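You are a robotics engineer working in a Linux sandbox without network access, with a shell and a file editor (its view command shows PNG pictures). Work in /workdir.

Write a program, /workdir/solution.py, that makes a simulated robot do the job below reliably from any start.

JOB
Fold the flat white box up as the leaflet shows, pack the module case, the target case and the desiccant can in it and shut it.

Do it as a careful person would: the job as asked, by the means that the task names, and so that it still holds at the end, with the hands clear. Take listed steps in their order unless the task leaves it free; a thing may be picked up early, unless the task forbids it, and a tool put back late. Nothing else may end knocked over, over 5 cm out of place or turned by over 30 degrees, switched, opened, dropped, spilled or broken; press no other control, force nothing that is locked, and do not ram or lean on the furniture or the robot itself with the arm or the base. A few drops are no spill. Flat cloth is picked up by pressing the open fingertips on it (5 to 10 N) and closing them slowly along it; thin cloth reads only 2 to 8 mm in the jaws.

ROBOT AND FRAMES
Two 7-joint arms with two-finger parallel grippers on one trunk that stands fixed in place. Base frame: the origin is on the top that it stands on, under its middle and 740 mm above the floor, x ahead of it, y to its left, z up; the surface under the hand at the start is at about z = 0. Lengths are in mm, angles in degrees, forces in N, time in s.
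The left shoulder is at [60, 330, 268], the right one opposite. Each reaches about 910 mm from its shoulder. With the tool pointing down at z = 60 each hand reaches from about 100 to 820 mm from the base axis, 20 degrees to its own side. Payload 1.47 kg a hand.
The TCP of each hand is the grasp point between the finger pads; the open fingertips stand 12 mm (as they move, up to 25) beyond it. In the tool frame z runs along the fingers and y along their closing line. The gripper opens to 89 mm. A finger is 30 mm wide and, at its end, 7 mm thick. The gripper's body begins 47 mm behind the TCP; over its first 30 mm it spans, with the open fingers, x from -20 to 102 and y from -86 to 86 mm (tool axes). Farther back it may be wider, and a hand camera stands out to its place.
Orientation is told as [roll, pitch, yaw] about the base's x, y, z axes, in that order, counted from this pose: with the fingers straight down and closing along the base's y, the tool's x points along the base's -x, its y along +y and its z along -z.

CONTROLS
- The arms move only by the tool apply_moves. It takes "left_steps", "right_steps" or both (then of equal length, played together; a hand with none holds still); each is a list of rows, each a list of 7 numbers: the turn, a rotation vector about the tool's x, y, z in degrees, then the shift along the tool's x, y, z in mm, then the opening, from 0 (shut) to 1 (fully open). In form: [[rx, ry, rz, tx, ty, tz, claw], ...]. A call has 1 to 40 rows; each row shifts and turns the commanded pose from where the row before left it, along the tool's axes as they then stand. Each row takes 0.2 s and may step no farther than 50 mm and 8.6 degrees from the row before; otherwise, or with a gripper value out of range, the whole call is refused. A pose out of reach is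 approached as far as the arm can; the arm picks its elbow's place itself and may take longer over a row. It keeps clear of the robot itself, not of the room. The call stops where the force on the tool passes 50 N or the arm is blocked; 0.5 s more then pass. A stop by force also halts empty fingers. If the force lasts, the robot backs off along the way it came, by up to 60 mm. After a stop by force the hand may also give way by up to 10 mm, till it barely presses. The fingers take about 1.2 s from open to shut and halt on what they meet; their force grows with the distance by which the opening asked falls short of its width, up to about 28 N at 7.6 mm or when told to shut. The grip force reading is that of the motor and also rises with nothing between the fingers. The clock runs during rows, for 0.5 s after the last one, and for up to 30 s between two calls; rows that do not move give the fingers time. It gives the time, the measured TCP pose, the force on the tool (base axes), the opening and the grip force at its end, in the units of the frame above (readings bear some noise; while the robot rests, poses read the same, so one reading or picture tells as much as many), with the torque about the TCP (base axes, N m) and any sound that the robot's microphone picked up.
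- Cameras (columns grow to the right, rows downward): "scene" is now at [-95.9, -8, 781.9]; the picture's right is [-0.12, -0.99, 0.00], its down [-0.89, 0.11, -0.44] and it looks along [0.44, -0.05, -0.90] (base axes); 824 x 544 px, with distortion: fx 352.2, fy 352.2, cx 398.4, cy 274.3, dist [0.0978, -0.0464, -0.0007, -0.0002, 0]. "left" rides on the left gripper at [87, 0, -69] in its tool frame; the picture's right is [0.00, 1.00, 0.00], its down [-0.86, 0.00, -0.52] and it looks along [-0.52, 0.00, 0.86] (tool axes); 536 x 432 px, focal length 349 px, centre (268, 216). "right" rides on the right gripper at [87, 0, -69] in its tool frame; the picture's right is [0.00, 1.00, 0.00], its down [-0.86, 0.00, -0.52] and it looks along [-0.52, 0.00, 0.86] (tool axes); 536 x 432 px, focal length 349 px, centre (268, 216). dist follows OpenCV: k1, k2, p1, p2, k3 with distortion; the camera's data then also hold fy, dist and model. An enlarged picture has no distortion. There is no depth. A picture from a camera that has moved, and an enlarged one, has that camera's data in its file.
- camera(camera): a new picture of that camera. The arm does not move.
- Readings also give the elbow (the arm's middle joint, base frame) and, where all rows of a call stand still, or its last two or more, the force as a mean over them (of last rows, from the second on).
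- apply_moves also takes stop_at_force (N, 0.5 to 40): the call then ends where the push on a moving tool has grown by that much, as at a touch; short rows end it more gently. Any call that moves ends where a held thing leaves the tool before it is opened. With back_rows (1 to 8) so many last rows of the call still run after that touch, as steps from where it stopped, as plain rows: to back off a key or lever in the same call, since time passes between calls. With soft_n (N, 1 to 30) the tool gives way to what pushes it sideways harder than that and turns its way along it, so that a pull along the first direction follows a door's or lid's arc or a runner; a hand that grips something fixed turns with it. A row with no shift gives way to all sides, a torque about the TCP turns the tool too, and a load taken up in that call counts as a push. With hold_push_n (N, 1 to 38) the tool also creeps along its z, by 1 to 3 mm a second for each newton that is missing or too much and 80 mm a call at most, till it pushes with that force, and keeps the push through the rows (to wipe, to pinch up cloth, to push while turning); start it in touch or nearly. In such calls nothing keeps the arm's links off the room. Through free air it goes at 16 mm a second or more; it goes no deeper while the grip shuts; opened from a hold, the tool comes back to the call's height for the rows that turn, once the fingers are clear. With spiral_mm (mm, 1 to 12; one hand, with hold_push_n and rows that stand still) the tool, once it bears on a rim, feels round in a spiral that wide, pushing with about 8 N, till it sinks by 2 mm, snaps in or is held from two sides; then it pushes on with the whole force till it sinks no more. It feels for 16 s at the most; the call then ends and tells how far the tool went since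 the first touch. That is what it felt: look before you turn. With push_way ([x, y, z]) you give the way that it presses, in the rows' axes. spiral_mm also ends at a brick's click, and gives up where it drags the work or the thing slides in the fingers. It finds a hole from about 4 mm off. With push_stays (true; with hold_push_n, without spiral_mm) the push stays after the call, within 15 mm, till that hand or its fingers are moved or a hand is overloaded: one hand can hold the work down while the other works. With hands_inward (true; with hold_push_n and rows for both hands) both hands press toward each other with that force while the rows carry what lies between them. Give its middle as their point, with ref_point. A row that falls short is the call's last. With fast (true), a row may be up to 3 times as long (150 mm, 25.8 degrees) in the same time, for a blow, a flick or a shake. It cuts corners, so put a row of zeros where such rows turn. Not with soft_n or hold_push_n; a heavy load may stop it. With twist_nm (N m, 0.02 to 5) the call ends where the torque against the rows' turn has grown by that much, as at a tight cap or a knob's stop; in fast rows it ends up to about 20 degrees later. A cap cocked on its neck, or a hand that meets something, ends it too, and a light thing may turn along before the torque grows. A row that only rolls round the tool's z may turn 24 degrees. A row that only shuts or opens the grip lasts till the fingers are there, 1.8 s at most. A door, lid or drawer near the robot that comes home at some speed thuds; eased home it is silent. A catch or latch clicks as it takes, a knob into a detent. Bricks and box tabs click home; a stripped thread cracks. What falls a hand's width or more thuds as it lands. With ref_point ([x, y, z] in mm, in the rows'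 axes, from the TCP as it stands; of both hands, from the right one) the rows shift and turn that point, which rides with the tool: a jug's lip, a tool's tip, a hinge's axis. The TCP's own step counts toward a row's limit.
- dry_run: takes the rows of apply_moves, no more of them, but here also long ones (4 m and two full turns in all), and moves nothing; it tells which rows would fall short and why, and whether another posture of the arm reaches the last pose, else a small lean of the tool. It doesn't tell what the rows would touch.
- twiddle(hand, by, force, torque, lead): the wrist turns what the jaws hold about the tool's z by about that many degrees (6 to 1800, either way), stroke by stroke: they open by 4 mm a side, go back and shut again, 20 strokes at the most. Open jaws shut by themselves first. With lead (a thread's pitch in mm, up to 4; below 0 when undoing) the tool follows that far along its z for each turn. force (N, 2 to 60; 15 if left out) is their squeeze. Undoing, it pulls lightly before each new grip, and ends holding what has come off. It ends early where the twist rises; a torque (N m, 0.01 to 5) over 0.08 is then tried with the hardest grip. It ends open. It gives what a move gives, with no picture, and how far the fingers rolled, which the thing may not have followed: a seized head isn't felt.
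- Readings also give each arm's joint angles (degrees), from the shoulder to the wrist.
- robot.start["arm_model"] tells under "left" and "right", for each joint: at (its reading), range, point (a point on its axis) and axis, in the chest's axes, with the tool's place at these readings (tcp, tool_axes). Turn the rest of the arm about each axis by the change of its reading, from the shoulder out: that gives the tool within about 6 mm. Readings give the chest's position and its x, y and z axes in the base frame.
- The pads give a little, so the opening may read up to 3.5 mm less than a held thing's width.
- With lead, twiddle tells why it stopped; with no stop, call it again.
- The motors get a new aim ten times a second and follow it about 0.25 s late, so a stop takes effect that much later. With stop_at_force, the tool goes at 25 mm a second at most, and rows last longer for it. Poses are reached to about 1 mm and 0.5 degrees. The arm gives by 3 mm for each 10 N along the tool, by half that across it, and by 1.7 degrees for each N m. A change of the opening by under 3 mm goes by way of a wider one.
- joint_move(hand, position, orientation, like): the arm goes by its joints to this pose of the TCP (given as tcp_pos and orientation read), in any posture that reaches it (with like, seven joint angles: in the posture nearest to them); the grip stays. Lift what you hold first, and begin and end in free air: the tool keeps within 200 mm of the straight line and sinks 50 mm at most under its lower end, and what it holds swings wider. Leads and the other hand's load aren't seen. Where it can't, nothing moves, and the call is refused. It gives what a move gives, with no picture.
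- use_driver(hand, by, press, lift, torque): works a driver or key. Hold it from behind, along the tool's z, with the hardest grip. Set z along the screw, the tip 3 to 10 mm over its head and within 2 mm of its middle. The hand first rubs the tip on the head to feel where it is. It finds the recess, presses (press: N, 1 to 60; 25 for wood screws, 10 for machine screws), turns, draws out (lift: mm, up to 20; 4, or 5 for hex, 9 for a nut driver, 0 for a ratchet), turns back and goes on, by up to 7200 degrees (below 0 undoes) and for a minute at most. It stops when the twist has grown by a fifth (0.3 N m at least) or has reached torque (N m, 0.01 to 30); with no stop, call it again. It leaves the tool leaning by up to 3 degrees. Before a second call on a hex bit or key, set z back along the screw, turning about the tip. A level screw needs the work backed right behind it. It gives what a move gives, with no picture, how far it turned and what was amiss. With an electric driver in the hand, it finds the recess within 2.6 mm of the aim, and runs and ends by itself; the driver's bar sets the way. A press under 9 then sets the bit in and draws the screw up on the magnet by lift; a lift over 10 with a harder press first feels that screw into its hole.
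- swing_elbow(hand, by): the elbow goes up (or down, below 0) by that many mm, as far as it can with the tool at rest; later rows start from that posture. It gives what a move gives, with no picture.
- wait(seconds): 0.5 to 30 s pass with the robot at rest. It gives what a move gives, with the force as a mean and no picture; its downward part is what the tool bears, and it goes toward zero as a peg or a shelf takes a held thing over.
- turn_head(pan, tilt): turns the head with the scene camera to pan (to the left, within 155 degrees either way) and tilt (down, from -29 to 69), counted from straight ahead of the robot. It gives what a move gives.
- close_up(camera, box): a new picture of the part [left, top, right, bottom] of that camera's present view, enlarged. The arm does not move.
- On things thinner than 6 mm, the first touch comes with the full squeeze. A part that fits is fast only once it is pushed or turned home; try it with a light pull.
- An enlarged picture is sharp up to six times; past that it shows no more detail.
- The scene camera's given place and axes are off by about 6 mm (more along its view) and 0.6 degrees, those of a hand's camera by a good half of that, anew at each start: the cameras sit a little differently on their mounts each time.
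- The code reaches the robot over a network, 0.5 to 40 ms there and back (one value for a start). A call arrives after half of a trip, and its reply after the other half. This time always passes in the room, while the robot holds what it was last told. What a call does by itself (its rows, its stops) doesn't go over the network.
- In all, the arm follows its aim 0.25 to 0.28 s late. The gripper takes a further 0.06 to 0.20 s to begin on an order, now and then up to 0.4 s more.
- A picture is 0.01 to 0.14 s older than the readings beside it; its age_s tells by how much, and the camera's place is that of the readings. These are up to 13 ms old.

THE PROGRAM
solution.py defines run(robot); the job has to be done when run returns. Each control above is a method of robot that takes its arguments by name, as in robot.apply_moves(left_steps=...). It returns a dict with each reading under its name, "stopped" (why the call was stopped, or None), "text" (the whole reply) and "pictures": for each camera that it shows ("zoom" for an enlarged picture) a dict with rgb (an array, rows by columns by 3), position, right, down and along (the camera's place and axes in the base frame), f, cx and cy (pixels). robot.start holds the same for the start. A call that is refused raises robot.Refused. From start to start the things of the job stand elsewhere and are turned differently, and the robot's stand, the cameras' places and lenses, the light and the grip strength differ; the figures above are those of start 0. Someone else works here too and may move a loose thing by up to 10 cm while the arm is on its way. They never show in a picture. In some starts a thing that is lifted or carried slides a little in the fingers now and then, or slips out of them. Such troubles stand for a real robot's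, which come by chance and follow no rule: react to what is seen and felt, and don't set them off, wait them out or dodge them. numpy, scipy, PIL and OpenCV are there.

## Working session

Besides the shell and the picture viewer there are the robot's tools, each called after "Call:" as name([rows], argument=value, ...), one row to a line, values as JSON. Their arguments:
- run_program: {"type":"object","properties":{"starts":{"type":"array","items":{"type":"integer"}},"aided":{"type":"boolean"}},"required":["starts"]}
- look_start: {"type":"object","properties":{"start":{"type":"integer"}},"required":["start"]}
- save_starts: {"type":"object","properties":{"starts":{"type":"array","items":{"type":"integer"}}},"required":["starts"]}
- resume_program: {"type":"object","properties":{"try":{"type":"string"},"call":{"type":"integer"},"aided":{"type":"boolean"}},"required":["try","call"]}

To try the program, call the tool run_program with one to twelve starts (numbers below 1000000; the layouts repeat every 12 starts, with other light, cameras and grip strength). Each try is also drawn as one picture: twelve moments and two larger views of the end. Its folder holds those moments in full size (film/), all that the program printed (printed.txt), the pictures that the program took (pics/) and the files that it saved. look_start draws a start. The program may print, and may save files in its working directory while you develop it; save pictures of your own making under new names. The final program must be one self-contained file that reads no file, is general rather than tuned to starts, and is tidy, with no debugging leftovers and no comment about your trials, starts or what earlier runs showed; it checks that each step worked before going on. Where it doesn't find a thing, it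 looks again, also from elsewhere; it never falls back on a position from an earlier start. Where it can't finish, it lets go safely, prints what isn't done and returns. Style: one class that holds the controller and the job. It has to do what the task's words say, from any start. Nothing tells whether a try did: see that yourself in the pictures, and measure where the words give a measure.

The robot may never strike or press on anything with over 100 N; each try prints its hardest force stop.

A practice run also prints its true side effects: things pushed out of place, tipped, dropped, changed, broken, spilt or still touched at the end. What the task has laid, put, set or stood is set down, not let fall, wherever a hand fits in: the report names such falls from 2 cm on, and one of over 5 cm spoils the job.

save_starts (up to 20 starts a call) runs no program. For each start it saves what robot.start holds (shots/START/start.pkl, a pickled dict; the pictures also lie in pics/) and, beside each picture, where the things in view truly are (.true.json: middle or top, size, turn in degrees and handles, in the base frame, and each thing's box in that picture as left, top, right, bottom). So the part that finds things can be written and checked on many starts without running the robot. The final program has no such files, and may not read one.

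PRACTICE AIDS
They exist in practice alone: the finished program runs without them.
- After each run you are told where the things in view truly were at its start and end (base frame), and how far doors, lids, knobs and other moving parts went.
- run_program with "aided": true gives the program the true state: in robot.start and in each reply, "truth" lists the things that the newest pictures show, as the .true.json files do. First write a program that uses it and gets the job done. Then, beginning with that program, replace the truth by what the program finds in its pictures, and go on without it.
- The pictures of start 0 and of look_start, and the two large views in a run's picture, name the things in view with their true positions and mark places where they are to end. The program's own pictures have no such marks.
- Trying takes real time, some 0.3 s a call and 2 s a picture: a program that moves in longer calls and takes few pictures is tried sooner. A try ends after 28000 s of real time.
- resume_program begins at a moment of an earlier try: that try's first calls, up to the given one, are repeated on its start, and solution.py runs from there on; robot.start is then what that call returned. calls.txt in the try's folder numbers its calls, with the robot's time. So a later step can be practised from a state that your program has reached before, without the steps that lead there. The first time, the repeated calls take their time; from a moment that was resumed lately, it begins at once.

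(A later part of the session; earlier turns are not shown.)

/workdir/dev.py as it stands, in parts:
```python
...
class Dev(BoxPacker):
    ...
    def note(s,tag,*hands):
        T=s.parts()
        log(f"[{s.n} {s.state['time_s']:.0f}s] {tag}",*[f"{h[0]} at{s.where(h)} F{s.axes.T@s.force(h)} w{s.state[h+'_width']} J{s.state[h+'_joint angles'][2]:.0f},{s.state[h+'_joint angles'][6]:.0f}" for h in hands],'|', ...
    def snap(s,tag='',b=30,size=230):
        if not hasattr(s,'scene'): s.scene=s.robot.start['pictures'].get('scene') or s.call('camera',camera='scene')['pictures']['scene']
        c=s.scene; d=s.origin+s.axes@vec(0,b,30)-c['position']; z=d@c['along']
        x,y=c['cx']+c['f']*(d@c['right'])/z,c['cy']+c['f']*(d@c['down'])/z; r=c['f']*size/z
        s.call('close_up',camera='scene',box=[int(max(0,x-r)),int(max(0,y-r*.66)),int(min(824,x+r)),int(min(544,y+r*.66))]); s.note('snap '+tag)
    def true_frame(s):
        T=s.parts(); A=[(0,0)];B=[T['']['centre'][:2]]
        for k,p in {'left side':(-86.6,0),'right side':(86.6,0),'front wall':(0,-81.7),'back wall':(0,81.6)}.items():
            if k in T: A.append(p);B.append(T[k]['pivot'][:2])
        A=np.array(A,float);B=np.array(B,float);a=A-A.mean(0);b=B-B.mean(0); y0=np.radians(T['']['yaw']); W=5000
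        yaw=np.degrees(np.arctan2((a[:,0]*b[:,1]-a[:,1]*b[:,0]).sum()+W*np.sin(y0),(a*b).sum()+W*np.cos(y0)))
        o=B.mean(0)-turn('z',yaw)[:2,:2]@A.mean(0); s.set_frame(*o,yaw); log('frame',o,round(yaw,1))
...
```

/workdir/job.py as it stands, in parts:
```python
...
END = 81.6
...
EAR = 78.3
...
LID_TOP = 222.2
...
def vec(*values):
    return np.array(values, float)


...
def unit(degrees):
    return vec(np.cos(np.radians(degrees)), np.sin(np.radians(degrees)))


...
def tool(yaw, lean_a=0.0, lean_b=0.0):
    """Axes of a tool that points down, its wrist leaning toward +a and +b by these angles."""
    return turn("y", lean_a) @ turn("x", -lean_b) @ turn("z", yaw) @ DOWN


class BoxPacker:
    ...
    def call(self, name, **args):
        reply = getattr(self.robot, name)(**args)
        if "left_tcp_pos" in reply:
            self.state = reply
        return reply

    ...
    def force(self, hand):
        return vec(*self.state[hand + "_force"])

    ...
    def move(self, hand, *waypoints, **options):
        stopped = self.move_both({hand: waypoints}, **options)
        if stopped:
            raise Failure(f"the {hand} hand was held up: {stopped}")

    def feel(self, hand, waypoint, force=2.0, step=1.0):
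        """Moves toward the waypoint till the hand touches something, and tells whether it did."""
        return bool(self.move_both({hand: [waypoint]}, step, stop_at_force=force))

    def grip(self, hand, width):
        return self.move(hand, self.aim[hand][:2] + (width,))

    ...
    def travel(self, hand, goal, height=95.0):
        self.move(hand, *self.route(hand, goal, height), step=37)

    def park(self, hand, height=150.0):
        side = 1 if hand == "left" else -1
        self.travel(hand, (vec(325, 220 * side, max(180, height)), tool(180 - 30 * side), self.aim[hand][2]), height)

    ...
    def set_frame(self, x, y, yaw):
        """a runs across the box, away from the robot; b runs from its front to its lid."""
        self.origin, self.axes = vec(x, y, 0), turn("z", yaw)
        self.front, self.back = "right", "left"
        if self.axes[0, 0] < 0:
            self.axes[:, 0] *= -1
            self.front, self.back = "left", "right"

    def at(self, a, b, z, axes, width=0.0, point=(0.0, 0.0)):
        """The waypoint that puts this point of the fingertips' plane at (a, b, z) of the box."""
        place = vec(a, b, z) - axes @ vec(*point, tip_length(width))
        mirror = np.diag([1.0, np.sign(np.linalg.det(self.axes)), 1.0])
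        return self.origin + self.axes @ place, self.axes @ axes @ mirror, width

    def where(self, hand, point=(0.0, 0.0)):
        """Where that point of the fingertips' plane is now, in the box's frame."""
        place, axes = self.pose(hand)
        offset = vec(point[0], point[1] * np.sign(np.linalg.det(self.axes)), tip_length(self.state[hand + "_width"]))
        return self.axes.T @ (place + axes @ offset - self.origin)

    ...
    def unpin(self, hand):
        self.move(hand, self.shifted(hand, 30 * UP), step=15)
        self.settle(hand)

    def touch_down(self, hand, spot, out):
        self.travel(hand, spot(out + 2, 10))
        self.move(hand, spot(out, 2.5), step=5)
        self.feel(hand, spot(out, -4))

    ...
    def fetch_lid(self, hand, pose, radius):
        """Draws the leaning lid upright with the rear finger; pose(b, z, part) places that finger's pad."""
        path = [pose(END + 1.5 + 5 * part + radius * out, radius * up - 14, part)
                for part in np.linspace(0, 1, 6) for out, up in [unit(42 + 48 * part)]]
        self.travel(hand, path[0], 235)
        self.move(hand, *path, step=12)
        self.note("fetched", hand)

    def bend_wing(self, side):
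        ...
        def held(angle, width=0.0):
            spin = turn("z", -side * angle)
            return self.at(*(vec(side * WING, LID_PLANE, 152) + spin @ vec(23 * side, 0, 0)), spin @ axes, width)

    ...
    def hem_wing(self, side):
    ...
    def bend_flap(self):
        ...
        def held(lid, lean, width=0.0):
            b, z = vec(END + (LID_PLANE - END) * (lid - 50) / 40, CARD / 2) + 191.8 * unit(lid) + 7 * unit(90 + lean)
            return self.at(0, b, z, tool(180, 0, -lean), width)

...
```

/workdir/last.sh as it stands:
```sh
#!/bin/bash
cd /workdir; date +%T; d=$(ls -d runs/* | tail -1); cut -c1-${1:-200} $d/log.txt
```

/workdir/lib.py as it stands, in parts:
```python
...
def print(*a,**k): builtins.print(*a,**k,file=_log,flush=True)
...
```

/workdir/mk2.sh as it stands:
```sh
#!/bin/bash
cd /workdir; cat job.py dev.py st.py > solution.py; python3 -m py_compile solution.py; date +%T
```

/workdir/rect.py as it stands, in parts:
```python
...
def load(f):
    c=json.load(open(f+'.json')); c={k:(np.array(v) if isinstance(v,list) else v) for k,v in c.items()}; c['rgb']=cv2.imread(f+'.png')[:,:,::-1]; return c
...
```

```bash
cd /workdir && cat job.py
```

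```text
import re

import cv2
import numpy as np
from scipy.optimize import least_squares
from scipy.spatial.transform import Rotation

HANDS = ("left", "right")
DOWN = np.diag([-1.0, 1.0, -1.0])
UP = np.array([0.0, 0.0, 1.0])
OPEN = 89.0
WRIST = 247.0

# The fingers (mm)
PLATE = 6.1
BAR = 12.7
BAR_START = 8.0
HALF_FINGER = 15.5

# The blank (mm)
CARD = 3.2
SIDE = 86.6
END = 81.6
WALL = 39.1
EAR = 78.3
WING = 82.5
LID_TOP = 222.2
LID_PLANE = 87.0


class Failure(Exception):
    """A step did not work and could not be put right."""


def vec(*values):
    return np.array(values, float)


def turn(axis, degrees):
    return Rotation.from_euler(axis, degrees, degrees=True).as_matrix()


def unit(degrees):
    return vec(np.cos(np.radians(degrees)), np.sin(np.radians(degrees)))


def heading(v):
    return np.degrees(np.arctan2(v[1], v[0]))


def tip_length(width):
    """How far the fingertips stand beyond the TCP at this opening."""
    return np.sqrt(55.0 ** 2 - (width / 2 - 9.0) ** 2) - 29.8


def tool(yaw, lean_a=0.0, lean_b=0.0):
    """Axes of a tool that points down, its wrist leaning toward +a and +b by these angles."""
    return turn("y", lean_a) @ turn("x", -lean_b) @ turn("z", yaw) @ DOWN


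class BoxPacker:
    def __init__(self, robot):
        self.robot = robot
        self.state = robot.start
        self.aim = {h: self.pose(h) + (min(OPEN, self.state[h + "_width"]),) for h in HANDS}
        self.origin, self.axes = np.zeros(3), np.eye(3)
        self.front, self.back = "right", "left"
        self.models = robot.start["arm_model"]
        self.chest = vec(*robot.start["chest position"])

    # ---------------------------------------------------------------- motion

    def call(self, name, **args):
        reply = getattr(self.robot, name)(**args)
        if "left_tcp_pos" in reply:
            self.state = reply
        return reply

    def pose(self, hand):
        return vec(*self.state[hand + "_tcp_pos"]), turn("xyz", self.state[hand + "_orientation"]) @ DOWN

    def force(self, hand):
        return vec(*self.state[hand + "_force"])

    def move_both(self, paths, step=25.0, angle=8.0, laden=False, **options):
        """Leads each hand through its waypoints (place, axes, opening), in step with the other."""
        tracks = {h: [self.aim[h]] for h in paths}
        for goals in zip(*paths.values()):
            starts = [tracks[h][-1] for h in paths]
            turns = [Rotation.from_matrix(s[1].T @ g[1]).as_rotvec() for s, g in zip(starts, goals)]
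            count = max(max(np.linalg.norm(g[0] - s[0]) / step, np.degrees(np.linalg.norm(t)) / angle)
                        for s, g, t in zip(starts, goals, turns))
            count = max(1, int(np.ceil(count - 1e-6)))
            for hand, s, g, t in zip(paths, starts, goals, turns):
                tracks[hand] += [(s[0] + k * (g[0] - s[0]), s[1] @ Rotation.from_rotvec(k * t).as_matrix(),
                                  s[2] + k * (g[2] - s[2])) for k in np.arange(1, count + 1) / count]
        for first in range(0, len(next(iter(tracks.values()))) - 1, 40):
            parts = {h: track[first:first + 41] for h, track in tracks.items()}
            rows = {h + "_steps": [self.row(a, b) for a, b in zip(part, part[1:])] for h, part in parts.items()}
            reply = self.call("apply_moves", **rows, **options)
            self.aim.update({h: part[-1] for h, part in parts.items()})
            if reply["stopped"] or "as far as the arm can" in reply["text"]:
                self.settle(*paths)
                slip = re.search(r"row (\d+).*left the tool", reply["stopped"] or "")
                if slip and not laden:
                    rest = {h: track[first + int(slip[1]):] for h, track in tracks.items()}
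                    return self.move_both(rest, step, angle, **options)
                return reply["stopped"] or "the arm fell short"
        return None

    def settle(self, *hands):
        """Takes the measured pose as the one that the next rows start from."""
        self.aim.update({h: self.pose(h) + self.aim[h][2:] for h in hands})

    @staticmethod
    def row(start, goal):
        spin = Rotation.from_matrix(start[1].T @ goal[1]).as_rotvec(degrees=True)
        return [float(x) for x in (*spin, *(start[1].T @ (goal[0] - start[0])), np.clip(goal[2] / OPEN, 0, 1))]

    def move(self, hand, *waypoints, **options):
        stopped = self.move_both({hand: waypoints}, **options)
        if stopped:
            raise Failure(f"the {hand} hand was held up: {stopped}")

    def feel(self, hand, waypoint, force=2.0, step=1.0):
        """Moves toward the waypoint till the hand touches something, and tells whether it did."""
        return bool(self.move_both({hand: [waypoint]}, step, stop_at_force=force))

    def grip(self, hand, width):
        return self.move(hand, self.aim[hand][:2] + (width,))

    def shifted(self, hand, shift):
        place, axes, width = self.aim[hand]
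        return place + shift, axes, width

    def shoulder(self, hand):
        return self.chest + self.models[hand]["point"][0]

    def chain(self, hand, joints):
        """The TCP, the tool's axes, and a point and the axis of each joint, at these joint angles."""
        model = self.models[hand]
        spin, shift, points, axes = np.eye(3), self.chest, [], []
        for point, axis, angle in zip(np.array(model["point"]), np.array(model["axis"]), joints - vec(*model["at"])):
            points.append(spin @ point + shift)
            axes.append(spin @ axis)
            step = Rotation.from_rotvec(axis * angle, degrees=True).as_matrix()
            shift, spin = shift + spin @ (point - step @ point), spin @ step
        return spin @ model["tcp"] + shift, spin @ np.transpose(model["tool_axes"]), np.array(points), np.array(axes)

    def posture(self, hand, place, axes):
        """Joint angles that give this pose with the elbow upright."""
        sign = np.sign(self.models[hand]["axis"][0][2])
        joints = vec(sign * heading(place - WRIST * axes[:, 2] - self.shoulder(hand)) - 10, -10, 10, 120, 0, 70, 0)
        joints[6] = sign * heading(self.chain(hand, joints)[1].T @ axes[:, 0])
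        for _ in range(40):
            tcp, now, points, hinges = self.chain(hand, joints)
            error = np.r_[place - tcp, 300 * Rotation.from_matrix(axes @ now.T).as_rotvec()]
            jacobian = np.vstack([np.cross(hinges, tcp - points).T, 300 * hinges.T])
            jacobian[:, 2] = 0
            step = np.degrees(jacobian.T @ np.linalg.solve(jacobian @ jacobian.T + 100 * np.eye(6), error))
            joints += step * 20 / max(20, np.abs(step).max())
        joints[6] = (joints[6] + 180) % 360 - 180
        return joints

    def jump(self, hand, place, axes):
        """Goes by the joints to a pose in free air, ending with the elbow upright."""
        angles = Rotation.from_matrix(axes @ DOWN).as_euler("xyz", degrees=True)
        self.call("joint_move", hand=hand, position=place.tolist(), orientation=angles.tolist(),
                  like=self.posture(hand, place, axes).tolist())
        self.settle(hand)
        if np.linalg.norm(self.aim[hand][0] - place) > 10:
            raise Failure(f"the {hand} arm could not be brought round")

    def polar(self, hand, waypoint, height):
        """A waypoint, no lower than this, as reach, bearing, height, yaw, lean and opening.

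        The yaw is counted so that the wrist's stop is never crossed."""
        place, axes, width = waypoint
        lean = Rotation.align_vectors([axes[:, 2]], [-UP])[0]
        offset = (place - self.shoulder(hand))[:2]
        stop = heading(offset - WRIST * axes[:2, 2])
        yaw = stop + (heading(-lean.inv().apply(axes[:, 0])) - stop) % 360
        return vec(np.linalg.norm(offset), heading(offset), max(place[2], height), yaw, *lean.as_rotvec(degrees=True), width)

    def route(self, hand, goal, height):
        """Waypoints that lead up to this height of the TCP, round the shoulder, and down to the goal."""
        start, end = self.polar(hand, self.aim[hand], height), self.polar(hand, goal, height)
        count = int(np.linalg.norm((end - start)[:7] / (36, 2000 / max(start[0], end[0]), 36, 7.5, 7.5, 7.5, 7.5))) + 2
        return [(vec(*(self.shoulder(hand)[:2] + p[0] * unit(p[1])), p[2]),
                 Rotation.from_rotvec(p[4:7], degrees=True).as_matrix() @ tool(p[3]), p[7])
                for p in np.linspace(start, end, count)] + [goal]

    def travel(self, hand, goal, height=95.0):
        self.move(hand, *self.route(hand, goal, height), step=37)

    def park(self, hand, height=150.0):
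        side = 1 if hand == "left" else -1
        self.travel(hand, (vec(325, 220 * side, max(180, height)), tool(180 - 30 * side), self.aim[hand][2]), height)

    def get_ready(self):
        """Brings both hands over the leaflet's top to where the work begins."""
        for hand, side in zip(HANDS, (1, -1)):
            self.move(hand, self.shifted(hand, UP * max(0, 340 - self.aim[hand][0][2])))
            self.jump(hand, vec(350, 220 * side, 340), tool(180 - 30 * side))
            self.park(hand)

    # ---------------------------------------------------------------- the box's frame

    def set_frame(self, x, y, yaw):
        """a runs across the box, away from the robot; b runs from its front to its lid."""
        self.origin, self.axes = vec(x, y, 0), turn("z", yaw)
        self.front, self.back = "right", "left"
        if self.axes[0, 0] < 0:
            self.axes[:, 0] *= -1
            self.front, self.back = "left", "right"

    def at(self, a, b, z, axes, width=0.0, point=(0.0, 0.0)):
        """The waypoint that puts this point of the fingertips' plane at (a, b, z) of the box."""
        place = vec(a, b, z) - axes @ vec(*point, tip_length(width))
        mirror = np.diag([1.0, np.sign(np.linalg.det(self.axes)), 1.0])
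        return self.origin + self.axes @ place, self.axes @ axes @ mirror, width

    def where(self, hand, point=(0.0, 0.0)):
        """Where that point of the fingertips' plane is now, in the box's frame."""
        place, axes = self.pose(hand)
        offset = vec(point[0], point[1] * np.sign(np.linalg.det(self.axes)), tip_length(self.state[hand + "_width"]))
        return self.axes.T @ (place + axes @ offset - self.origin)

    # ---------------------------------------------------------------- folding

    def pin(self, hand, a, b, axes, push=32.0):
        """Holds the box's floor down with shut fingers."""
        self.travel(hand, self.at(a, b, CARD + 12, axes))
        self.move(hand, self.at(a, b, CARD + 3, axes), step=5)
        press = dict(push_stays=True, push_way=(-self.aim[hand][1][2]).tolist())
        self.move(hand, *[self.aim[hand]] * 3, hold_push_n=min(push, 14), **press)
        for ahead in (push / 14, 1) if push > 14 else ():
            shift = 0.4 * ahead * self.force(hand) * (1, 1, 0)
            self.move(hand, *[self.shifted(hand, k * shift) for k in (0.4, 0.8, 1, 1)], hold_push_n=push, **press)
            self.note("pin", hand)
        if self.force(hand)[2] < 0.6 * push:
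            raise Failure("the box could not be held down")

    def unpin(self, hand):
        self.move(hand, self.shifted(hand, 30 * UP), step=15)
        self.settle(hand)

    def touch_down(self, hand, spot, out):
        self.travel(hand, spot(out + 2, 10))
        self.move(hand, spot(out, 2.5), step=5)
        self.feel(hand, spot(out, -4))

    def lift_edge(self, hand, spot, reach, squeeze, top=85.0):
        """Presses on the edge of a flat panel and takes it up by friction till the crease keeps a bend.

        spot(out, z) gives the waypoint with the fingertip that far out from the crease."""
        def arc(*angles, below=0.3):
            return [spot(reach * out - 2, reach * up - below) for out, up in map(unit, angles)]

        self.move(hand, spot(reach + 4, -0.3), *arc(0), step=3)
        self.note("edge", hand)
        inward = self.aim[hand][1].T @ (spot(0, 0)[0] - spot(1, 0)[0])
        self.move(hand, *arc(0, 0, 0, 0, 13, 26, 38), step=3, hold_push_n=squeeze, push_way=inward.tolist())
        self.note("lifted", hand)
        if np.linalg.norm(self.pose(hand)[0] - self.aim[hand][0]) > 14:
            raise Failure("slipped")
        self.move(hand, *arc(*np.linspace(54, top, 3), below=5), step=3)
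        self.note("on", hand)

    @staticmethod
    def on_panel(angle, reach, margin=6.0):
        """Where the fingertip has to be (out from the crease, up from it) for its back to bend a panel so far."""
        along, normal = unit(angle), unit(angle - 90)
        step = vec(BAR - PLATE, -BAR_START)
        if angle < 90:
            place = reach * along + step - (0, margin)
        else:
            place = (reach - margin) * along + step + normal * max(0.0, -normal @ step)
        return place + normal * (CARD / 2 - vec(3.0, 1.5))

    def edge_spot(self, crease, outward, yaw):
        def spot(out, z):
            return self.at(*(crease + (out + PLATE) * outward), z, tool(yaw))
        return spot

    def fold_up(self, hand, spot, reach, top=136, dwell=10, squeeze=16):
        """Bends a flat panel up and over."""
        self.touch_down(hand, spot, reach + 7)
        self.lift_edge(hand, spot, reach, squeeze)
        self.move(hand, spot(reach + 14, 0.8 * reach), step=8)
        self.settle(hand)
        self.push_over(hand, spot, reach, top, dwell)

    def push_over(self, hand, spot, reach, top, dwell):
        """Bends a panel that already stands off the table on to this angle, and keeps it there a while."""
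        self.move(hand, spot(reach + 12, 1.5), step=8)
        self.note("rest", hand)
        arc = [self.on_panel(angle, reach) for angle in np.linspace(20, top, 9)]
        arc = [spot(out, max(1.0, z + CARD / 2)) for out, z in arc]
        self.move(hand, *arc, step=4)
        self.note("bent", hand)
        self.call("wait", seconds=dwell)
        self.move(hand, *arc[:2:-1], step=6)
        self.note("after", hand)

    def raise_side(self, side, hand, holder, b=0.0):
        own = {self.front: 270, self.back: 90}
        self.pin(holder, -64 * side, b, tool(own[holder], -5 * side))
        self.fold_up(hand, self.edge_spot(vec(side * SIDE, b), vec(side, 0), own[hand]), WALL)

    def carry(self, hand, x, y, lean):
        """Takes the box by its standing far side and sets it down square, with its middle at (x, y)."""
        axes = tool(270 if hand == self.front else 90, lean)
        a = SIDE + lean / 4
        self.travel(hand, self.at(a, 40, 18, axes, 40))
        self.move(hand, self.at(a, 40, 14, axes))
        self.grip(hand, 0)
        self.note("gripped", hand)
        self.move(hand, self.at(a, 40, 40, turn("x", 3) @ axes), step=6)
        self.note("up", hand)
        self.set_frame(x, y, 0 if self.front == "right" else 180)
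        self.move(hand, self.at(a, 40, 40, turn("x", 3) @ axes), self.at(a, 40, 14, axes), step=8, angle=3)
        self.note("down", hand)
        self.grip(hand, 30)
        self.move(hand, self.shifted(hand, 50 * UP))

    def fold_ear(self, side, end, dwell):
        hand = self.front if end < 0 else self.back
        axes = tool(180 + 45 * end * (1 if side > 0 else 1))
        path = []
        for angle in np.linspace(-25, 146, 10):
            along = vec(-side, end) * unit(90 - angle)
            normal = vec(side, end) * unit(angle)
            reach = HALF_FINGER * abs(normal @ axes[:2, 0]) + PLATE * abs(normal @ axes[:2, 1])
            reach = max(reach, 8 * abs(normal @ axes[:2, 0]) + BAR * abs(normal @ axes[:2, 1]))
            place = vec(side * (SIDE + 2), end * EAR) + 32 * along + (reach + CARD / 2 - 1) * normal
            path.append(self.at(*place, 9, axes))
        self.travel(hand, path[0])
        self.move(hand, *path, step=6)
        self.note("ear", hand)
        if dwell:
            self.call("wait", seconds=dwell)
        self.move(hand, *path[:3:-1], step=10)
        self.note("ear rest", hand)

    def crease_roll(self):
        hand = self.front
        spot = self.edge_spot(vec(0, -121), vec(0, -1), 180)
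        self.touch_down(hand, spot, 50)
        self.lift_edge(hand, spot, 42.8, 13, 70)
        self.move(hand, spot(56, 30), step=8)
        self.settle(hand)
        self.note("inner rest", hand)
        self.move(hand, spot(52, 2), step=8)
        for out, z in ((30, 9), (14, 7), (6, 8), (0, 9), (-8, 10.5)):
            self.move(hand, spot(out, z), step=4)
            self.note("low", hand)
        self.call("wait", seconds=4)
        self.move(hand, spot(25, 20), spot(30, 60), step=10)
        self.note("roll rest", hand)

    def raise_front(self):
        hand = self.front
        self.move(hand, self.at(0, -121, 56, tool(180), 50), step=6)
        self.move(hand, self.at(0, -122, 24, tool(180), 50), step=10)
        self.move(hand, self.at(0, -122, 24, tool(180), 5), step=2)
        self.grip(hand, 0)
        self.note("pinched", hand)
        for angle, lean in ((20, 4), (40, 8), (60, 12)):
            b, z = vec(-END, CARD / 2) + WALL * unit(180 - angle) + 22 * unit(90 - lean)
            self.move(hand, self.at(0, b, z, tool(180, 0, lean)), step=4, angle=2)
            self.note("raise", hand)
        self.grip(hand, 50)
        spot = self.edge_spot(vec(0, -END), vec(0, -1), 180)
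        self.move(hand, self.at(0, -100, 76, tool(180), 50), spot(WALL + 12, 70), step=10)
        self.push_over(hand, spot, WALL, 96, 5)

    def astride(self, far, near):
        """The waypoint that puts the fingertips' outer edges at these two (a, z) over the back ears."""
        span, (a, z) = vec(*far) - near, (vec(*far) + near) / 2
        return self.at(a, EAR + 5, z, tool(270, -heading(span)), min(OPEN, np.linalg.norm(span) - 2 * PLATE))

    def hold_sides(self):
        """Presses both back ears down, one after the other, which draws the sides upright."""
        hand = self.back
        self.travel(hand, self.astride((55, 56), (-46, 62)))
        self.move(hand, self.astride((55, 40), (-46, 46)), step=5)
        self.note("over", hand)
        self.move(hand, self.astride((47, 31), (-53.7, 41)), step=2)
        self.note("first", hand)
        self.move(hand, self.astride((47, 31), (-53.7, 39)), self.astride((47, 31), (-46, 30.5)), step=0.8)
        self.note("second", hand)
        self.move(hand, *[self.aim[hand]] * 3, hold_push_n=5, push_stays=True)
        self.note("held", hand)

    def outer_pad(self, b, z, lean, width):
        """The waypoint with the tip of the front-side finger's pad at (b, z), the wrist leaning to the front."""
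        return self.at(0, b, z, tool(180, 0, -lean), width, (0, width / 2))

    def roll_in(self):
        hand, outer = self.front, self.outer_pad
        self.move(hand, outer(-150, 50, 22, 33), step=15)
        self.move(hand, outer(-117, 45, 25, 33), outer(-97, 30, 25, 33), outer(-85, 31, 25, 33),
                  outer(-84, 29, 12, 31), outer(-83, 26, 0, 28), step=3, angle=2.5)
        self.move(hand, outer(-83, 20, 0, 23), outer(-83, 15, 0, 19), outer(-83, 7, 0, 22), step=1.5)
        self.grip(hand, 0)
        self.note("rolled", hand)

    def lock_tabs(self):
        hand = self.front
        self.grip(self.back, 50)
        self.unpin(self.back)
        self.pin(self.back, 0, 25, tool(180, 0, 20), 30)
        for _ in range(9):
            self.move(hand, self.shifted(hand, self.axes @ vec(0, -3, 0.7)), step=1)
            self.note("pull", hand)
            if self.state[hand + "_width"] < 11:
                break
        self.move(hand, self.pose(hand) + (0.0,), step=4)
        self.grip(hand, 30)
        self.call("wait", seconds=2)

    def raise_lid(self):
        hand = self.back
        spot = self.edge_spot(vec(30, END), vec(0, 1), 180)
        self.touch_down(hand, spot, LID_TOP + 7)
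        self.move(hand, spot(LID_TOP + 4, -0.3), spot(LID_TOP - 4, -0.3), step=2)
        self.note("edge", hand)
        for angles in ((2, 5, 10), (15, 20, 30), (45, 60, 75, 88, 98)):
            self.move(hand, *[spot(*(LID_TOP * unit(angle) - (4, min(angle / 2, 15)))) for angle in angles], step=8)
            self.note("lid", hand)
        self.call("wait", seconds=4)
        self.move(hand, *[spot(*(LID_TOP * unit(angle) - (4, 15))) for angle in (85, 70, 55, 42)], step=15)
        self.note("lid rest", hand)

    def fetch_lid(self, hand, pose, radius):
        """Draws the leaning lid upright with the rear finger; pose(b, z, part) places that finger's pad."""
        path = [pose(END + 1.5 + 5 * part + radius * out, radius * up - 14, part)
                for part in np.linspace(0, 1, 6) for out, up in [unit(42 + 48 * part)]]
        self.travel(hand, path[0], 235)
        self.move(hand, *path, step=12)
        self.note("fetched", hand)

    def bend_wing(self, side):
        hand, axes = self.back, tool(90 + 90 * side, 20 * side)

        def pad(b, z, part):
            width = 75 - 55 * part
            return self.at(side * (WING + 23), b, z, axes, width, (0, -side * width / 2))

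        def held(angle, width=0.0):
            spin = turn("z", -side * angle)
            return self.at(*(vec(side * WING, LID_PLANE, 152) + spin @ vec(23 * side, 0, 0)), spin @ axes, width)

        self.fetch_lid(hand, pad, 174)
        self.move(hand, held(0, 6), step=4)
        self.grip(hand, 0)
        self.note("wing held", hand)
        self.move(hand, *map(held, range(15, 61, 15)), angle=6)
        self.note("twist", hand)
        self.move(hand, *map(held, range(75, 121, 15)), angle=6)
        self.note("twist", hand)
        self.call("wait", seconds=4)
        self.move(hand, held(100), held(80), angle=6)
        self.grip(hand, 25)
        self.note("wing rest", hand)

    def hem_wing(self, side):
        hand = self.back

        def astride(rear, front, z, b=LID_PLANE + 1.5):
            span = vec(*front) - (rear, 0)
            width = np.linalg.norm(span)
            axes = tool(90 + side * (180 - heading(span)))
            return self.at(side * (WING + rear), b, z, axes, width, (-HALF_FINGER, -side * width / 2))

        self.fetch_lid(hand, lambda b, z, part: astride(-20, (18, 40), z, b), LID_TOP)
        self.move(hand, astride(-12, (22, 37), 190), astride(-10, (22, 35), 156), step=6)
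        self.note("astride", hand)
        for rear, front in ((-10, (14, 24)), (-12, (0, 25)), (-16, (-14, 20)), (-24, (-24, 10))):
            self.move(hand, astride(rear, front, 156), step=2, angle=4)
            self.note("hem", hand)
        self.grip(hand, 0)
        self.note("hem shut", hand)
        self.call("wait", seconds=4)
        self.move(hand, astride(-16, (-10, 45), 156), step=3)
        self.move(hand, astride(-20, (-14, 45), 205), step=10)
        self.note("hem rest", hand)

    def bend_flap(self):
        hand = self.back

        def pad(b, z, part):
            width = 80 - 60 * part
            return self.at(0, b, z, tool(180), width, (0, -width / 2))

        def held(lid, lean, width=0.0):
            b, z = vec(END + (LID_PLANE - END) * (lid - 50) / 40, CARD / 2) + 191.8 * unit(lid) + 7 * unit(90 + lean)
            return self.at(0, b, z, tool(180, 0, -lean), width)

        self.fetch_lid(hand, pad, LID_TOP)
        self.move(hand, held(90, 0, 6), step=4)
        self.grip(hand, 0)
        self.note("flap held", hand)
        for lid, lean in ((75, 10), (60, 20), (45, 30), (30, 42)):
            self.move(hand, held(lid, lean), step=10)
            self.note("flap", hand)
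        self.call("wait", seconds=4)
        self.move(hand, held(48, 20), step=10)
        self.grip(hand, 40)
        self.move(hand, self.shifted(hand, -45 * self.aim[hand][1][:, 2]))
        self.note("flap rest", hand)
```

```bash
cd /workdir && cat dev.py && cat st.py && ls runs | tail -20 && cat rect.py
```

```text
import builtins
np.set_printoptions(precision=1,suppress=True,linewidth=170)
_log=open('log.txt','w')
def log(*a,**k): builtins.print(*a,**k,file=_log,flush=True)
AB={'left side':'LS','right side':'RS','left front ear':'LF','right front ear':'RF','left back ear':'LB','right back ear':'RB','front wall':'FW','wall top':'WT','inner wall':'IW','back wall':'BW','lid':'LID','left lid wing':'LW','right lid wing':'RW','lid flap':'FL'}
ARM={'left': {'at': [32.08, -10.85, 6.61, 109.83, 1.21, 80.94, -141.62], 'range': [[-175.0, 175.0], [-116.0, 118.0], [-175.0, 175.0], [-3.0, 181.0], [-175.0, 175.0], [-95.0, 178.0], [-175.0, 175.0]], 'point': [[60.0, 330.0, 0.0], [60.0, 330.0, 0.0], [13.3, 359.3, 287.8], [53.4, 327.0, 297.6], [327.1, 108.1, 320.3], [327.1, 108.1, 320.3], [386.7, 60.9, 223.3]], 'axis': [[0.0, 0.0, -1.0], [0.5312, 0.8473, 0.0], [0.1595, -0.1, -0.9821], [0.6234, 0.7816, 0.0217], [-0.7742, 0.6131, 0.1572], [0.6209, 0.7839, 0.0008], [-0.0007, -0.0005, 1.0]], 'slides': [False, False, False, False, False, False, False], 'tcp': [386.9, 61.0, 73.5], 'tool_axes': [[-1.0, 0.0, -0.0007], [0.0, 1.0, 0.0005], [0.0007, 0.0005, -1.0]]}, 'right': {'at': [-64.3, -13.72, 41.06, 111.21, 9.11, 79.35, 154.26], 'range': [[-175.0, 175.0], [-116.0, 118.0], [-175.0, 175.0], [-3.0, 181.0], [-175.0, 175.0], [-95.0, 178.0], [-175.0, 175.0]], 'point': [[60.0, -330.0, 0.0], [60.0, -330.0, 0.0], [29.9, -267.4, 284.7], [77.6, -287.1, 294.1], [398.8, -428.5, 306.0], [398.8, -428.5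, 306.0], [467.3, -461.5, 209.0]], 'axis': [[0.0, 0.0, 1.0], [0.9011, 0.4337, 0.0], [-0.1028, 0.2137, 0.9715], [0.4027, 0.902, -0.1557], [0.8851, -0.4271, -0.1848], [0.4346, 0.9006, -0.0001], [-0.0001, -0.0001, -1.0]], 'slides': [False, False, False, False, False, False, False], 'tcp': [467.3, -461.5, 59.2], 'tool_axes': [[-1.0, 0.0003, 0.0001], [0.0003, 1.0, -0.0001], [-0.0001, -0.0001, -1.0]]}}
class Dev(BoxPacker):
    def __init__(s,robot,n=0):
        s.n=n; s.truth=robot.start.get('truth') or []
        robot.start.setdefault('arm_model',ARM); robot.start.setdefault('chest position',[0,0,268])
        super().__init__(robot)
        for h in HANDS:
            if s.state[h+'_finger_force']>10: s.aim[h]=s.aim[h][:2]+(0.0,)
    def call(s,name,**k):
        r=super().call(name,**k); s.n+=1; s.truth=r.get('truth') or s.truth
        x=[l for l in r['text'].split('\n') if l.strip() and not l.startswith(('left_','right_','time_s','chest','head pan','left joints allow','right joints allow','stops so far'))]
        if 'left_elbow' in r and r['left_elbow'][1]>415: log(f'  <{s.n}> ELBOW',r['left_elbow'])
        if x and name not in('camera','close_up') and 'as was asked' not in x[0]: log(f'  <{s.n}>',' | '.join(x)[:230])
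        return r
    def move_both(s,paths,*a,**k):
        r=super().move_both(paths,*a,**k)
        if r and 'short' in r: log(f'  <{s.n}> SHORT',[(h,s.pose(h)[0]-paths[h][-1][0],s.state[h+'_joint angles']) for h in paths])
        return r
    def parts(s): return {t['name'][15:]:t for t in s.truth if t['name'].startswith('flat')}
    def note(s,tag,*hands):
        T=s.parts()
        log(f"[{s.n} {s.state['time_s']:.0f}s] {tag}",*[f"{h[0]} at{s.where(h)} F{s.axes.T@s.force(h)} w{s.state[h+'_width']} J{s.state[h+'_joint angles'][2]:.0f},{s.state[h+'_joint angles'][6]:.0f}" for h in hands],'|',' '.join(f"{a}={T[k]['now']:.0f}" for k,a in AB.items() if k in T and abs(T[k]['now'])>1.5),*(([int(x) for x in T['']['centre']],T['']['yaw'],T['']['tilt']) if '' in T else ()))
    def snap(s,tag='',b=30,size=230):
        if not hasattr(s,'scene'): s.scene=s.robot.start['pictures'].get('scene') or s.call('camera',camera='scene')['pictures']['scene']
        c=s.scene; d=s.origin+s.axes@vec(0,b,30)-c['position']; z=d@c['along']
        x,y=c['cx']+c['f']*(d@c['right'])/z,c['cy']+c['f']*(d@c['down'])/z; r=c['f']*size/z
        s.call('close_up',camera='scene',box=[int(max(0,x-r)),int(max(0,y-r*.66)),int(min(824,x+r)),int(min(544,y+r*.66))]); s.note('snap '+tag)
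    def true_frame(s):
        T=s.parts(); A=[(0,0)];B=[T['']['centre'][:2]]
        for k,p in {'left side':(-86.6,0),'right side':(86.6,0),'front wall':(0,-81.7),'back wall':(0,81.6)}.items():
            if k in T: A.append(p);B.append(T[k]['pivot'][:2])
        A=np.array(A,float);B=np.array(B,float);a=A-A.mean(0);b=B-B.mean(0); y0=np.radians(T['']['yaw']); W=5000
        yaw=np.degrees(np.arctan2((a[:,0]*b[:,1]-a[:,1]*b[:,0]).sum()+W*np.sin(y0),(a*b).sum()+W*np.cos(y0)))
        o=B.mean(0)-turn('z',yaw)[:2,:2]@A.mean(0); s.set_frame(*o,yaw); log('frame',o,round(yaw,1))
def run(robot):
    try: stage(robot)
    except Failure as e: log('FAIL',e)
def stage(robot):
    c=Dev(robot,161); c.origin=vec(250,10,0); c.snap(); c.true_frame()
    c.unpin('left'); c.park('left')
    c.carry('right',260,-130,2); c.snap(b=100); c.true_frame()
    c.pin('right',45,-42,tool(180,0,-20),28)
    c.raise_lid(); c.snap(b=100)
    c.bend_wing(1); c.hem_wing(1)
    c.bend_wing(-1); c.hem_wing(-1)
    c.bend_flap(); c.park('left',240); c.snap(b=100)
021_start5
022_start5
023_start5
024_start5
025_start5
026_start5
027_start5
028_start5
029_start5
030_start5
031_start5
032_start5
033_start5
034_start5
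035_start5
036_start5
037_start5
038_start5
039_start5
040_start5
import cv2,json,numpy as np
def load(f):
    c=json.load(open(f+'.json')); c={k:(np.array(v) if isinstance(v,list) else v) for k,v in c.items()}; c['rgb']=cv2.imread(f+'.png')[:,:,::-1]; return c
def proj(c,P):
    d=P-c['position']; z=d@c['along']
    return np.stack([c['cx']+c['f']*(d@c['right'])/z,c['cy']+c['f']*(d@c['down'])/z],-1)
def rect(c,o,yaw,ur,vr,s,z=3):
    u,v=np.meshgrid(np.arange(ur[0],ur[1],1/s),np.arange(vr[0],vr[1],1/s),indexing='ij')
    a=np.radians(yaw)
    P=np.stack([o[0]+u*np.cos(a)-v*np.sin(a),o[1]+u*np.sin(a)+v*np.cos(a),0*u+z],-1)
    q=proj(c,P).astype(np.float32)-0.5
    return cv2.remap(np.ascontiguousarray(c['rgb'][:,:,::-1]),q[...,0],q[...,1],cv2.INTER_CUBIC)
def grid(im,ur,vr,s,step=10):
    im=im.copy();g=im.copy()
    for u in range(ur[0],ur[1],step):
        cv2.line(g,(0,int((u-ur[0])*s)),(9999,int((u-ur[0])*s)),(255,0,0),1); cv2.putText(im,str(u),(0,int((u-ur[0])*s)),0,.4,(0,255,255));cv2.putText(g,str(u),(0,int((u-ur[0])*s)),0,.4,(0,255,255))
    for v in range(vr[0],vr[1],step):
        cv2.line(g,(int((v-vr[0])*s),0),(int((v-vr[0])*s),9999),(255,0,0),1)
        for i in (im,g): cv2.putText(i,str(v),(int((v-vr[0])*s),10),0,.35,(0,255,255))
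    return cv2.addWeighted(im,.7,g,.3,0)
if __name__=='__main__':
    d='runs/003_start7/pics/'
    ur=(-140,140)
    a=grid(rect(load(d+'007_zoom'),(215,29),167.3,ur,(-180,0),3.5),ur,(-180,0),3.5)
    b=grid(rect(load(d+'009_left'),(215,29),167.3,ur,(0,160),3.5),ur,(0,160),3.5)
    c=grid(rect(load(d+'012_left'),(215,29),167.3,ur,(160,320),3.5),ur,(160,320),3.5)
    cv2.imwrite('pics/m.png',np.hstack([a,b,c]))
def ray(c,x,y):
    if 'dist' in c:
        K=np.array([[c['f'],0,c['cx']],[0,c.get('fy',c['f']),c['cy']],[0,0,1]]); a,b=cv2.undistortPoints(np.array([[[x,y]]],float),K,c['dist'])[0,0]
    else: a,b=(x-c['cx'])/c['f'],(y-c['cy'])/c['f']
    d=c['along']+a*c['right']+b*c['down']; return c['position'],d/np.linalg.norm(d)
def tri(*rs):
    A=sum(np.eye(3)-np.outer(d,d) for o,d in rs); b=sum((np.eye(3)-np.outer(d,d))@o for o,d in rs); return np.linalg.solve(A,b).round(0)
def onz(r,z): return (r[0]+r[1]*(z-r[0][2])/r[1][2]).round(0)
```

```bash
cd /workdir && ls pics | head -50; ls runs/040_start5 runs/040_start5/pics runs/040_start5/film; ./last.sh 220 | sed -E 's/LS=.*IW=[0-9]+//'; ls runs/001*/pics runs/002*/pics runs/003*/pics | grep -v json
```

```text
grid.png
m.png
runs/040_start5:
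calls.txt
film
film.png
log.txt
pics
printed.txt
solution.py

runs/040_start5/film:
00_309s.png
01_325s.png
02_325s.png
03_343s.png
04_362s.png
05_362s.png
06_362s.png
07_381s.png
08_408s.png
09_431s.png
10_431s.png
11_431s.png

runs/040_start5/pics:
210_scene.json
210_scene.png
211_zoom.json
211_zoom.png
222_zoom.json
222_zoom.png
238_zoom.json
238_zoom.png
15:43:04
[163 362s] snap  |  [251, 10, 1] 0.0 0
frame [251.4   9.6] -0.3
[168 372s] gripped r at[85.1 40.4 14.9] F[ 0.3  0.1 -0.2] w2.9 J6,-36 |  [250, 10, 2] 0.0 0
[169 373s] up r at[86.3 40.4 39.4] F[ 0.  -0.3 -1. ] w2.9 J8,-40 | RS=88 RF=90 LB=84 RB=78 FW=89 WT=81 IW=98 [251, 10, 24] 0.0 3
[170 378s] down r at[87.3 40.1 14.7] F[-0.5 -2.   3.6] w2.9 J4,-53 |  [261, -130, 2] 0.0 0
[173 381s] snap  |  [261, -130, 2] 0.0 0
frame [ 260.6 -130.4] 0.3
[177 388s] pin r at[ 46.9 -41.1   3.9] F[-3.9  0.8 25.4] w0.2 J-9,-27 |  [261, -130, 2] 0.0 0
[178 389s] pin r at[ 46.9 -41.    3.8] F[-1.9  0.9 24.2] w0.2 J-9,-27 |  [261, -130, 2] 0.0 0
[182 396s] edge l at[ 30.4 310.   -0.1] F[ 2.9 11.4  5.7] w0.1 J3,34 |  [261, -130, 2] 0.0 0
[183 397s] lid l at[ 28.3 306.6  33.1] F[0.4 8.8 1.7] w0.1 J3,34 |  LID=6 FL=2 [260, -131, 2] 1.0 0
[184 400s] lid l at[ 28.6 280.7  96.5] F[-1.4 11.3  6.7] w0.1 J5,36 |  LID=31 FL=6 [261, -131, 2] 1.0 0
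[185 408s] lid l at[ 29.9  53.3 206. ] F[-0.2 -0.5 -0.1] w0.1 J21,61 |  LID=14 [261, -131, 2] 0.0 0
[187 416s] lid rest l at[ 31.2 250.5 133.7] F[ 0.6 -0.   0.2] w0.1 J7,39 |  LID=14 [261, -131, 2] 0.0 0
[188 416s] snap  |  LID=14 [261, -131, 2] 0.0 0
[190 423s] fetched l at[105.4  78.9 160.1] F[-0.5 -0.2  0.2] w19.9 J7,41 |  [261, -131, 2] 0.0 0
[192 426s] wing held l at[105.9  87.9 154.2] F[-0.1 -0.2 -0.3] w0.2 J7,40 |  [261, -131, 2] 0.0 0
[193 429s] twist l at[ 95.2  67.7 153.2] F[-0.2 -0.6 -0.5] w0.2 J15,-1 |  [261, -131, 2] 0.0 0
  <194> left hand out of reach, approached as far as the arm can: row 9 (row 9: the arm would meet the other arm; short by 2.0 mm and 5.0 degrees)
  <194> SHORT [('left', array([11.7, -3.1,  1.6]), [42.9, 20.3, 20.8, 99.5, -18.5, 79.1, -27.8])]
FAIL the left hand was held up: the arm fell short
runs/002_start0/pics:
000_left.png
000_right.png
000_scene.png
002_zoom.png
003_zoom.png
004_zoom.png
005_zoom.png
006_zoom.png
007_zoom.png
008_zoom.png
009_zoom.png
010_zoom.png

runs/003_start7/pics:
000_left.png
000_right.png
000_scene.png
003_left.png
006_left.png
007_zoom.png
009_left.png
010_zoom.png
012_left.png
013_zoom.png
021_zoom.png
023_zoom.png
025_zoom.png
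027_zoom.png
028_zoom.png
031_zoom.png
032_zoom.pngls: cannot access 'runs/001*/pics': No such file or directory
```

```bash
cd /workdir && python3 mont.py m 3 0.5 runs/002_start0/pics/00[2-7]_zoom.png; python3 -c "
import cv2; print(cv2.imread('pics/m.png').shape)"; cat mont.py
```

```text
(814, 2472, 3)
import sys,cv2,numpy as np,glob,os
# usage: mont.py out cols scale files...
os.path.exists(sys.argv[1]) and os.remove(sys.argv[1])
out=sys.argv[1];cols=int(sys.argv[2]);sc=float(sys.argv[3]);fs=sys.argv[4:]
ims=[]
for f in fs:
    im=cv2.imread(f); im=cv2.resize(im,None,fx=sc,fy=sc,interpolation=cv2.INTER_AREA)
    cv2.putText(im,os.path.basename(f)[:-4],(3,14),0,0.5,(0,255,255),1); ims.append(im)
H=max(i.shape[0] for i in ims);W=max(i.shape[1] for i in ims)
rows=(len(ims)+cols-1)//cols
g=np.zeros((rows*H,cols*W,3),np.uint8)
for k,im in enumerate(ims): g[k//cols*H:k//cols*H+im.shape[0],k%cols*W:k%cols*W+im.shape[1]]=im
cv2.imwrite(out,g)Traceback (most recent call last):
  File "/workdir/mont.py", line 13, in <module>
    cv2.imwrite(out,g)
    ~~~~~~~~~~~^^^^^^^
cv2.error: OpenCV(4.12.0) /io/opencv/modules/imgcodecs/src/loadsave.cpp:1051: error: (-2:Unspecified error) could not find a writer for the specified extension in function 'imwrite_'
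```

View /workdir/runs/040_start5/pics/238_zoom.png

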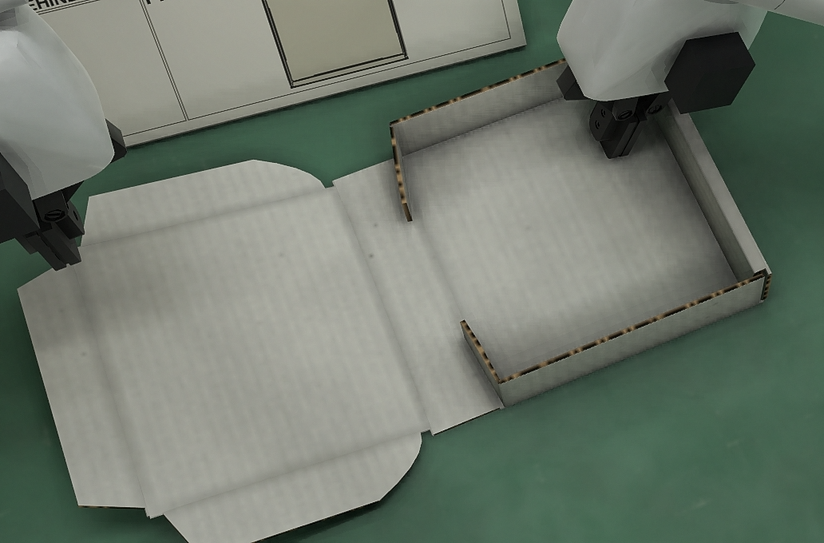

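```bash
cd /workdir && python3 mont.py pics/m.png 3 0.5 runs/002_start0/pics/00[2-7]_zoom.png; python3 -c "
import cv2; print(cv2.imread('pics/m.png').shape)"; cat runs/040_start5/printed.txt | head -40 | cut -c1-400; python3 -c "
import json;d=json.load(open('shots/5/pics/000_scene.true.json'))
for t in d: print(t)
" | cut -c1-420
```

```text
(544, 1236, 3)
time_s
things
```

View /workdir/pics/m.png

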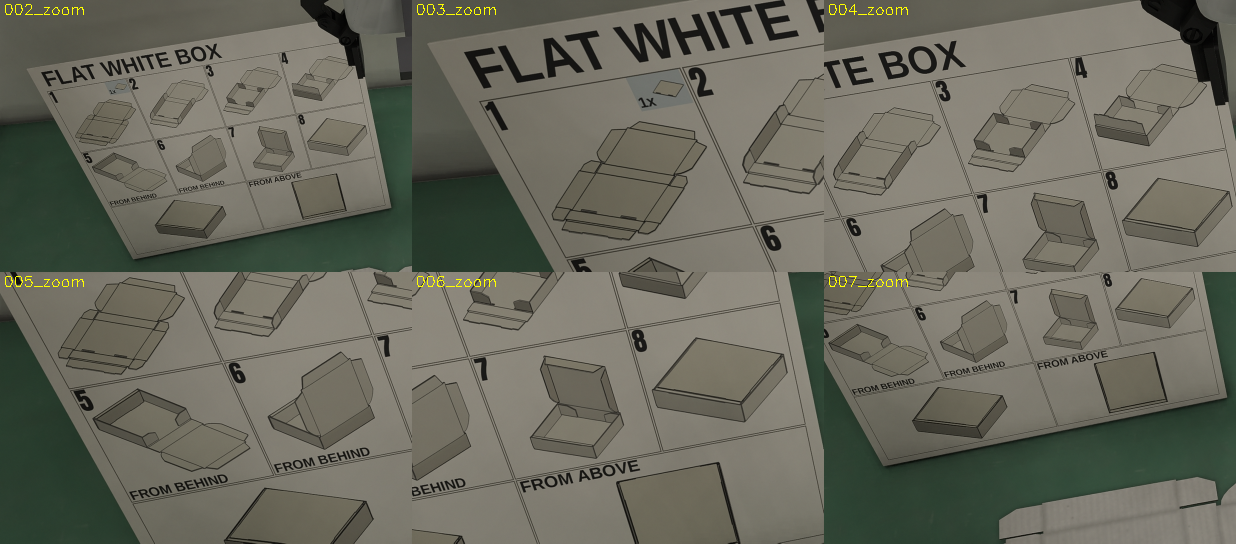

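```bash
cd /workdir
python3 - <<'E'
import re
s=open('job.py').read()
i=s.index('    def raise_lid(self):'); j=s.index('    def fetch_lid(')
s=s[:i]+'''    def hold_front(self, x, y):
        """Takes the tray by its front wall, slides it square to (x, y) and holds it down there."""
        hand = self.front
        self.travel(hand, self.at(0, -EAR, 9, tool(180), 34), 80)
        self.grip(hand, 0)
        self.note("front held", hand)
        self.set_frame(x, y, 0 if hand == "right" else 180)
        self.move(hand, self.at(0, -EAR, 10, tool(180)), step=8, angle=3)
        self.move(hand, *[self.aim[hand]] * 3, hold_push_n=8, push_stays=True)
        self.note("slid", hand)

    def raise_lid(self):
        hand = self.back

        def pad(out, z, width=80.0):
            return self.at(45, END + out, z, tool(180, 0, 5), width, (0, -width / 2))

        self.touch_down(hand, pad, LID_TOP + 7)
        self.note("down", hand)
        floor = self.where(hand, (0, -40))[2] + 0.2
        self.move(hand, pad(LID_TOP + 4, floor), step=2)
        self.feel(hand, pad(LID_TOP - 8, floor), 2, 0.5)
        self.note("edge", hand)
        radius = self.where(hand, (0, -40))[1] - END - 0.4 * (4 - self.force(hand) @ self.axes[:, 1])
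        for angles in ((0, 0), (2, 5), (7.5, 10), (15, 20), (25, 30), (35, 40)):
            self.move(hand, *[pad(*(radius * unit(angle) + (0, floor))) for angle in angles], step=6)
            self.note("lid", hand)
        self.move(hand, *[pad(*(radius * unit(angle) - (0, drop)), width)
                          for angle, drop, width in ((50, 5, 80), (60, 12, 70), (75, 15, 60), (88, 15, 50), (97, 15, 50))], step=10)
        self.note("lid up", hand)
        self.call("wait", seconds=4)
        self.move(hand, *[pad(*(radius * unit(angle) - (0, 15))) for angle in (85, 70, 55, 42)], step=15)
        self.note("lid rest", hand)

'''+s[j:]
s=s.replace("tool(90 + 90 * side, 20 * side)","tool(90 + 90 * side)")
s=s.replace("LID_PLANE, 152)","LID_PLANE, 159)")
s=s.replace("range(75, 121, 15)","range(74, 103, 14)").replace("held(100), held(80), angle=6","held(85), held(65), angle=6")
open('job.py','w').write(s)
E
cat > st.py <<'E'
def stage(robot):
    c=Dev(robot,161); c.origin=vec(250,10,0); c.snap(); c.true_frame()
    c.unpin('left'); c.park('left')
    c.hold_front(255,-70); c.snap(b=100); c.true_frame()
    c.raise_lid(); c.snap(b=100)
    c.bend_wing(1); c.snap(b=100); c.hem_wing(1)
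    c.bend_wing(-1); c.hem_wing(-1)
    c.bend_flap(); c.park('left',240); c.snap(b=100)
E
./mk2.sh
```

```text
15:45:34
```

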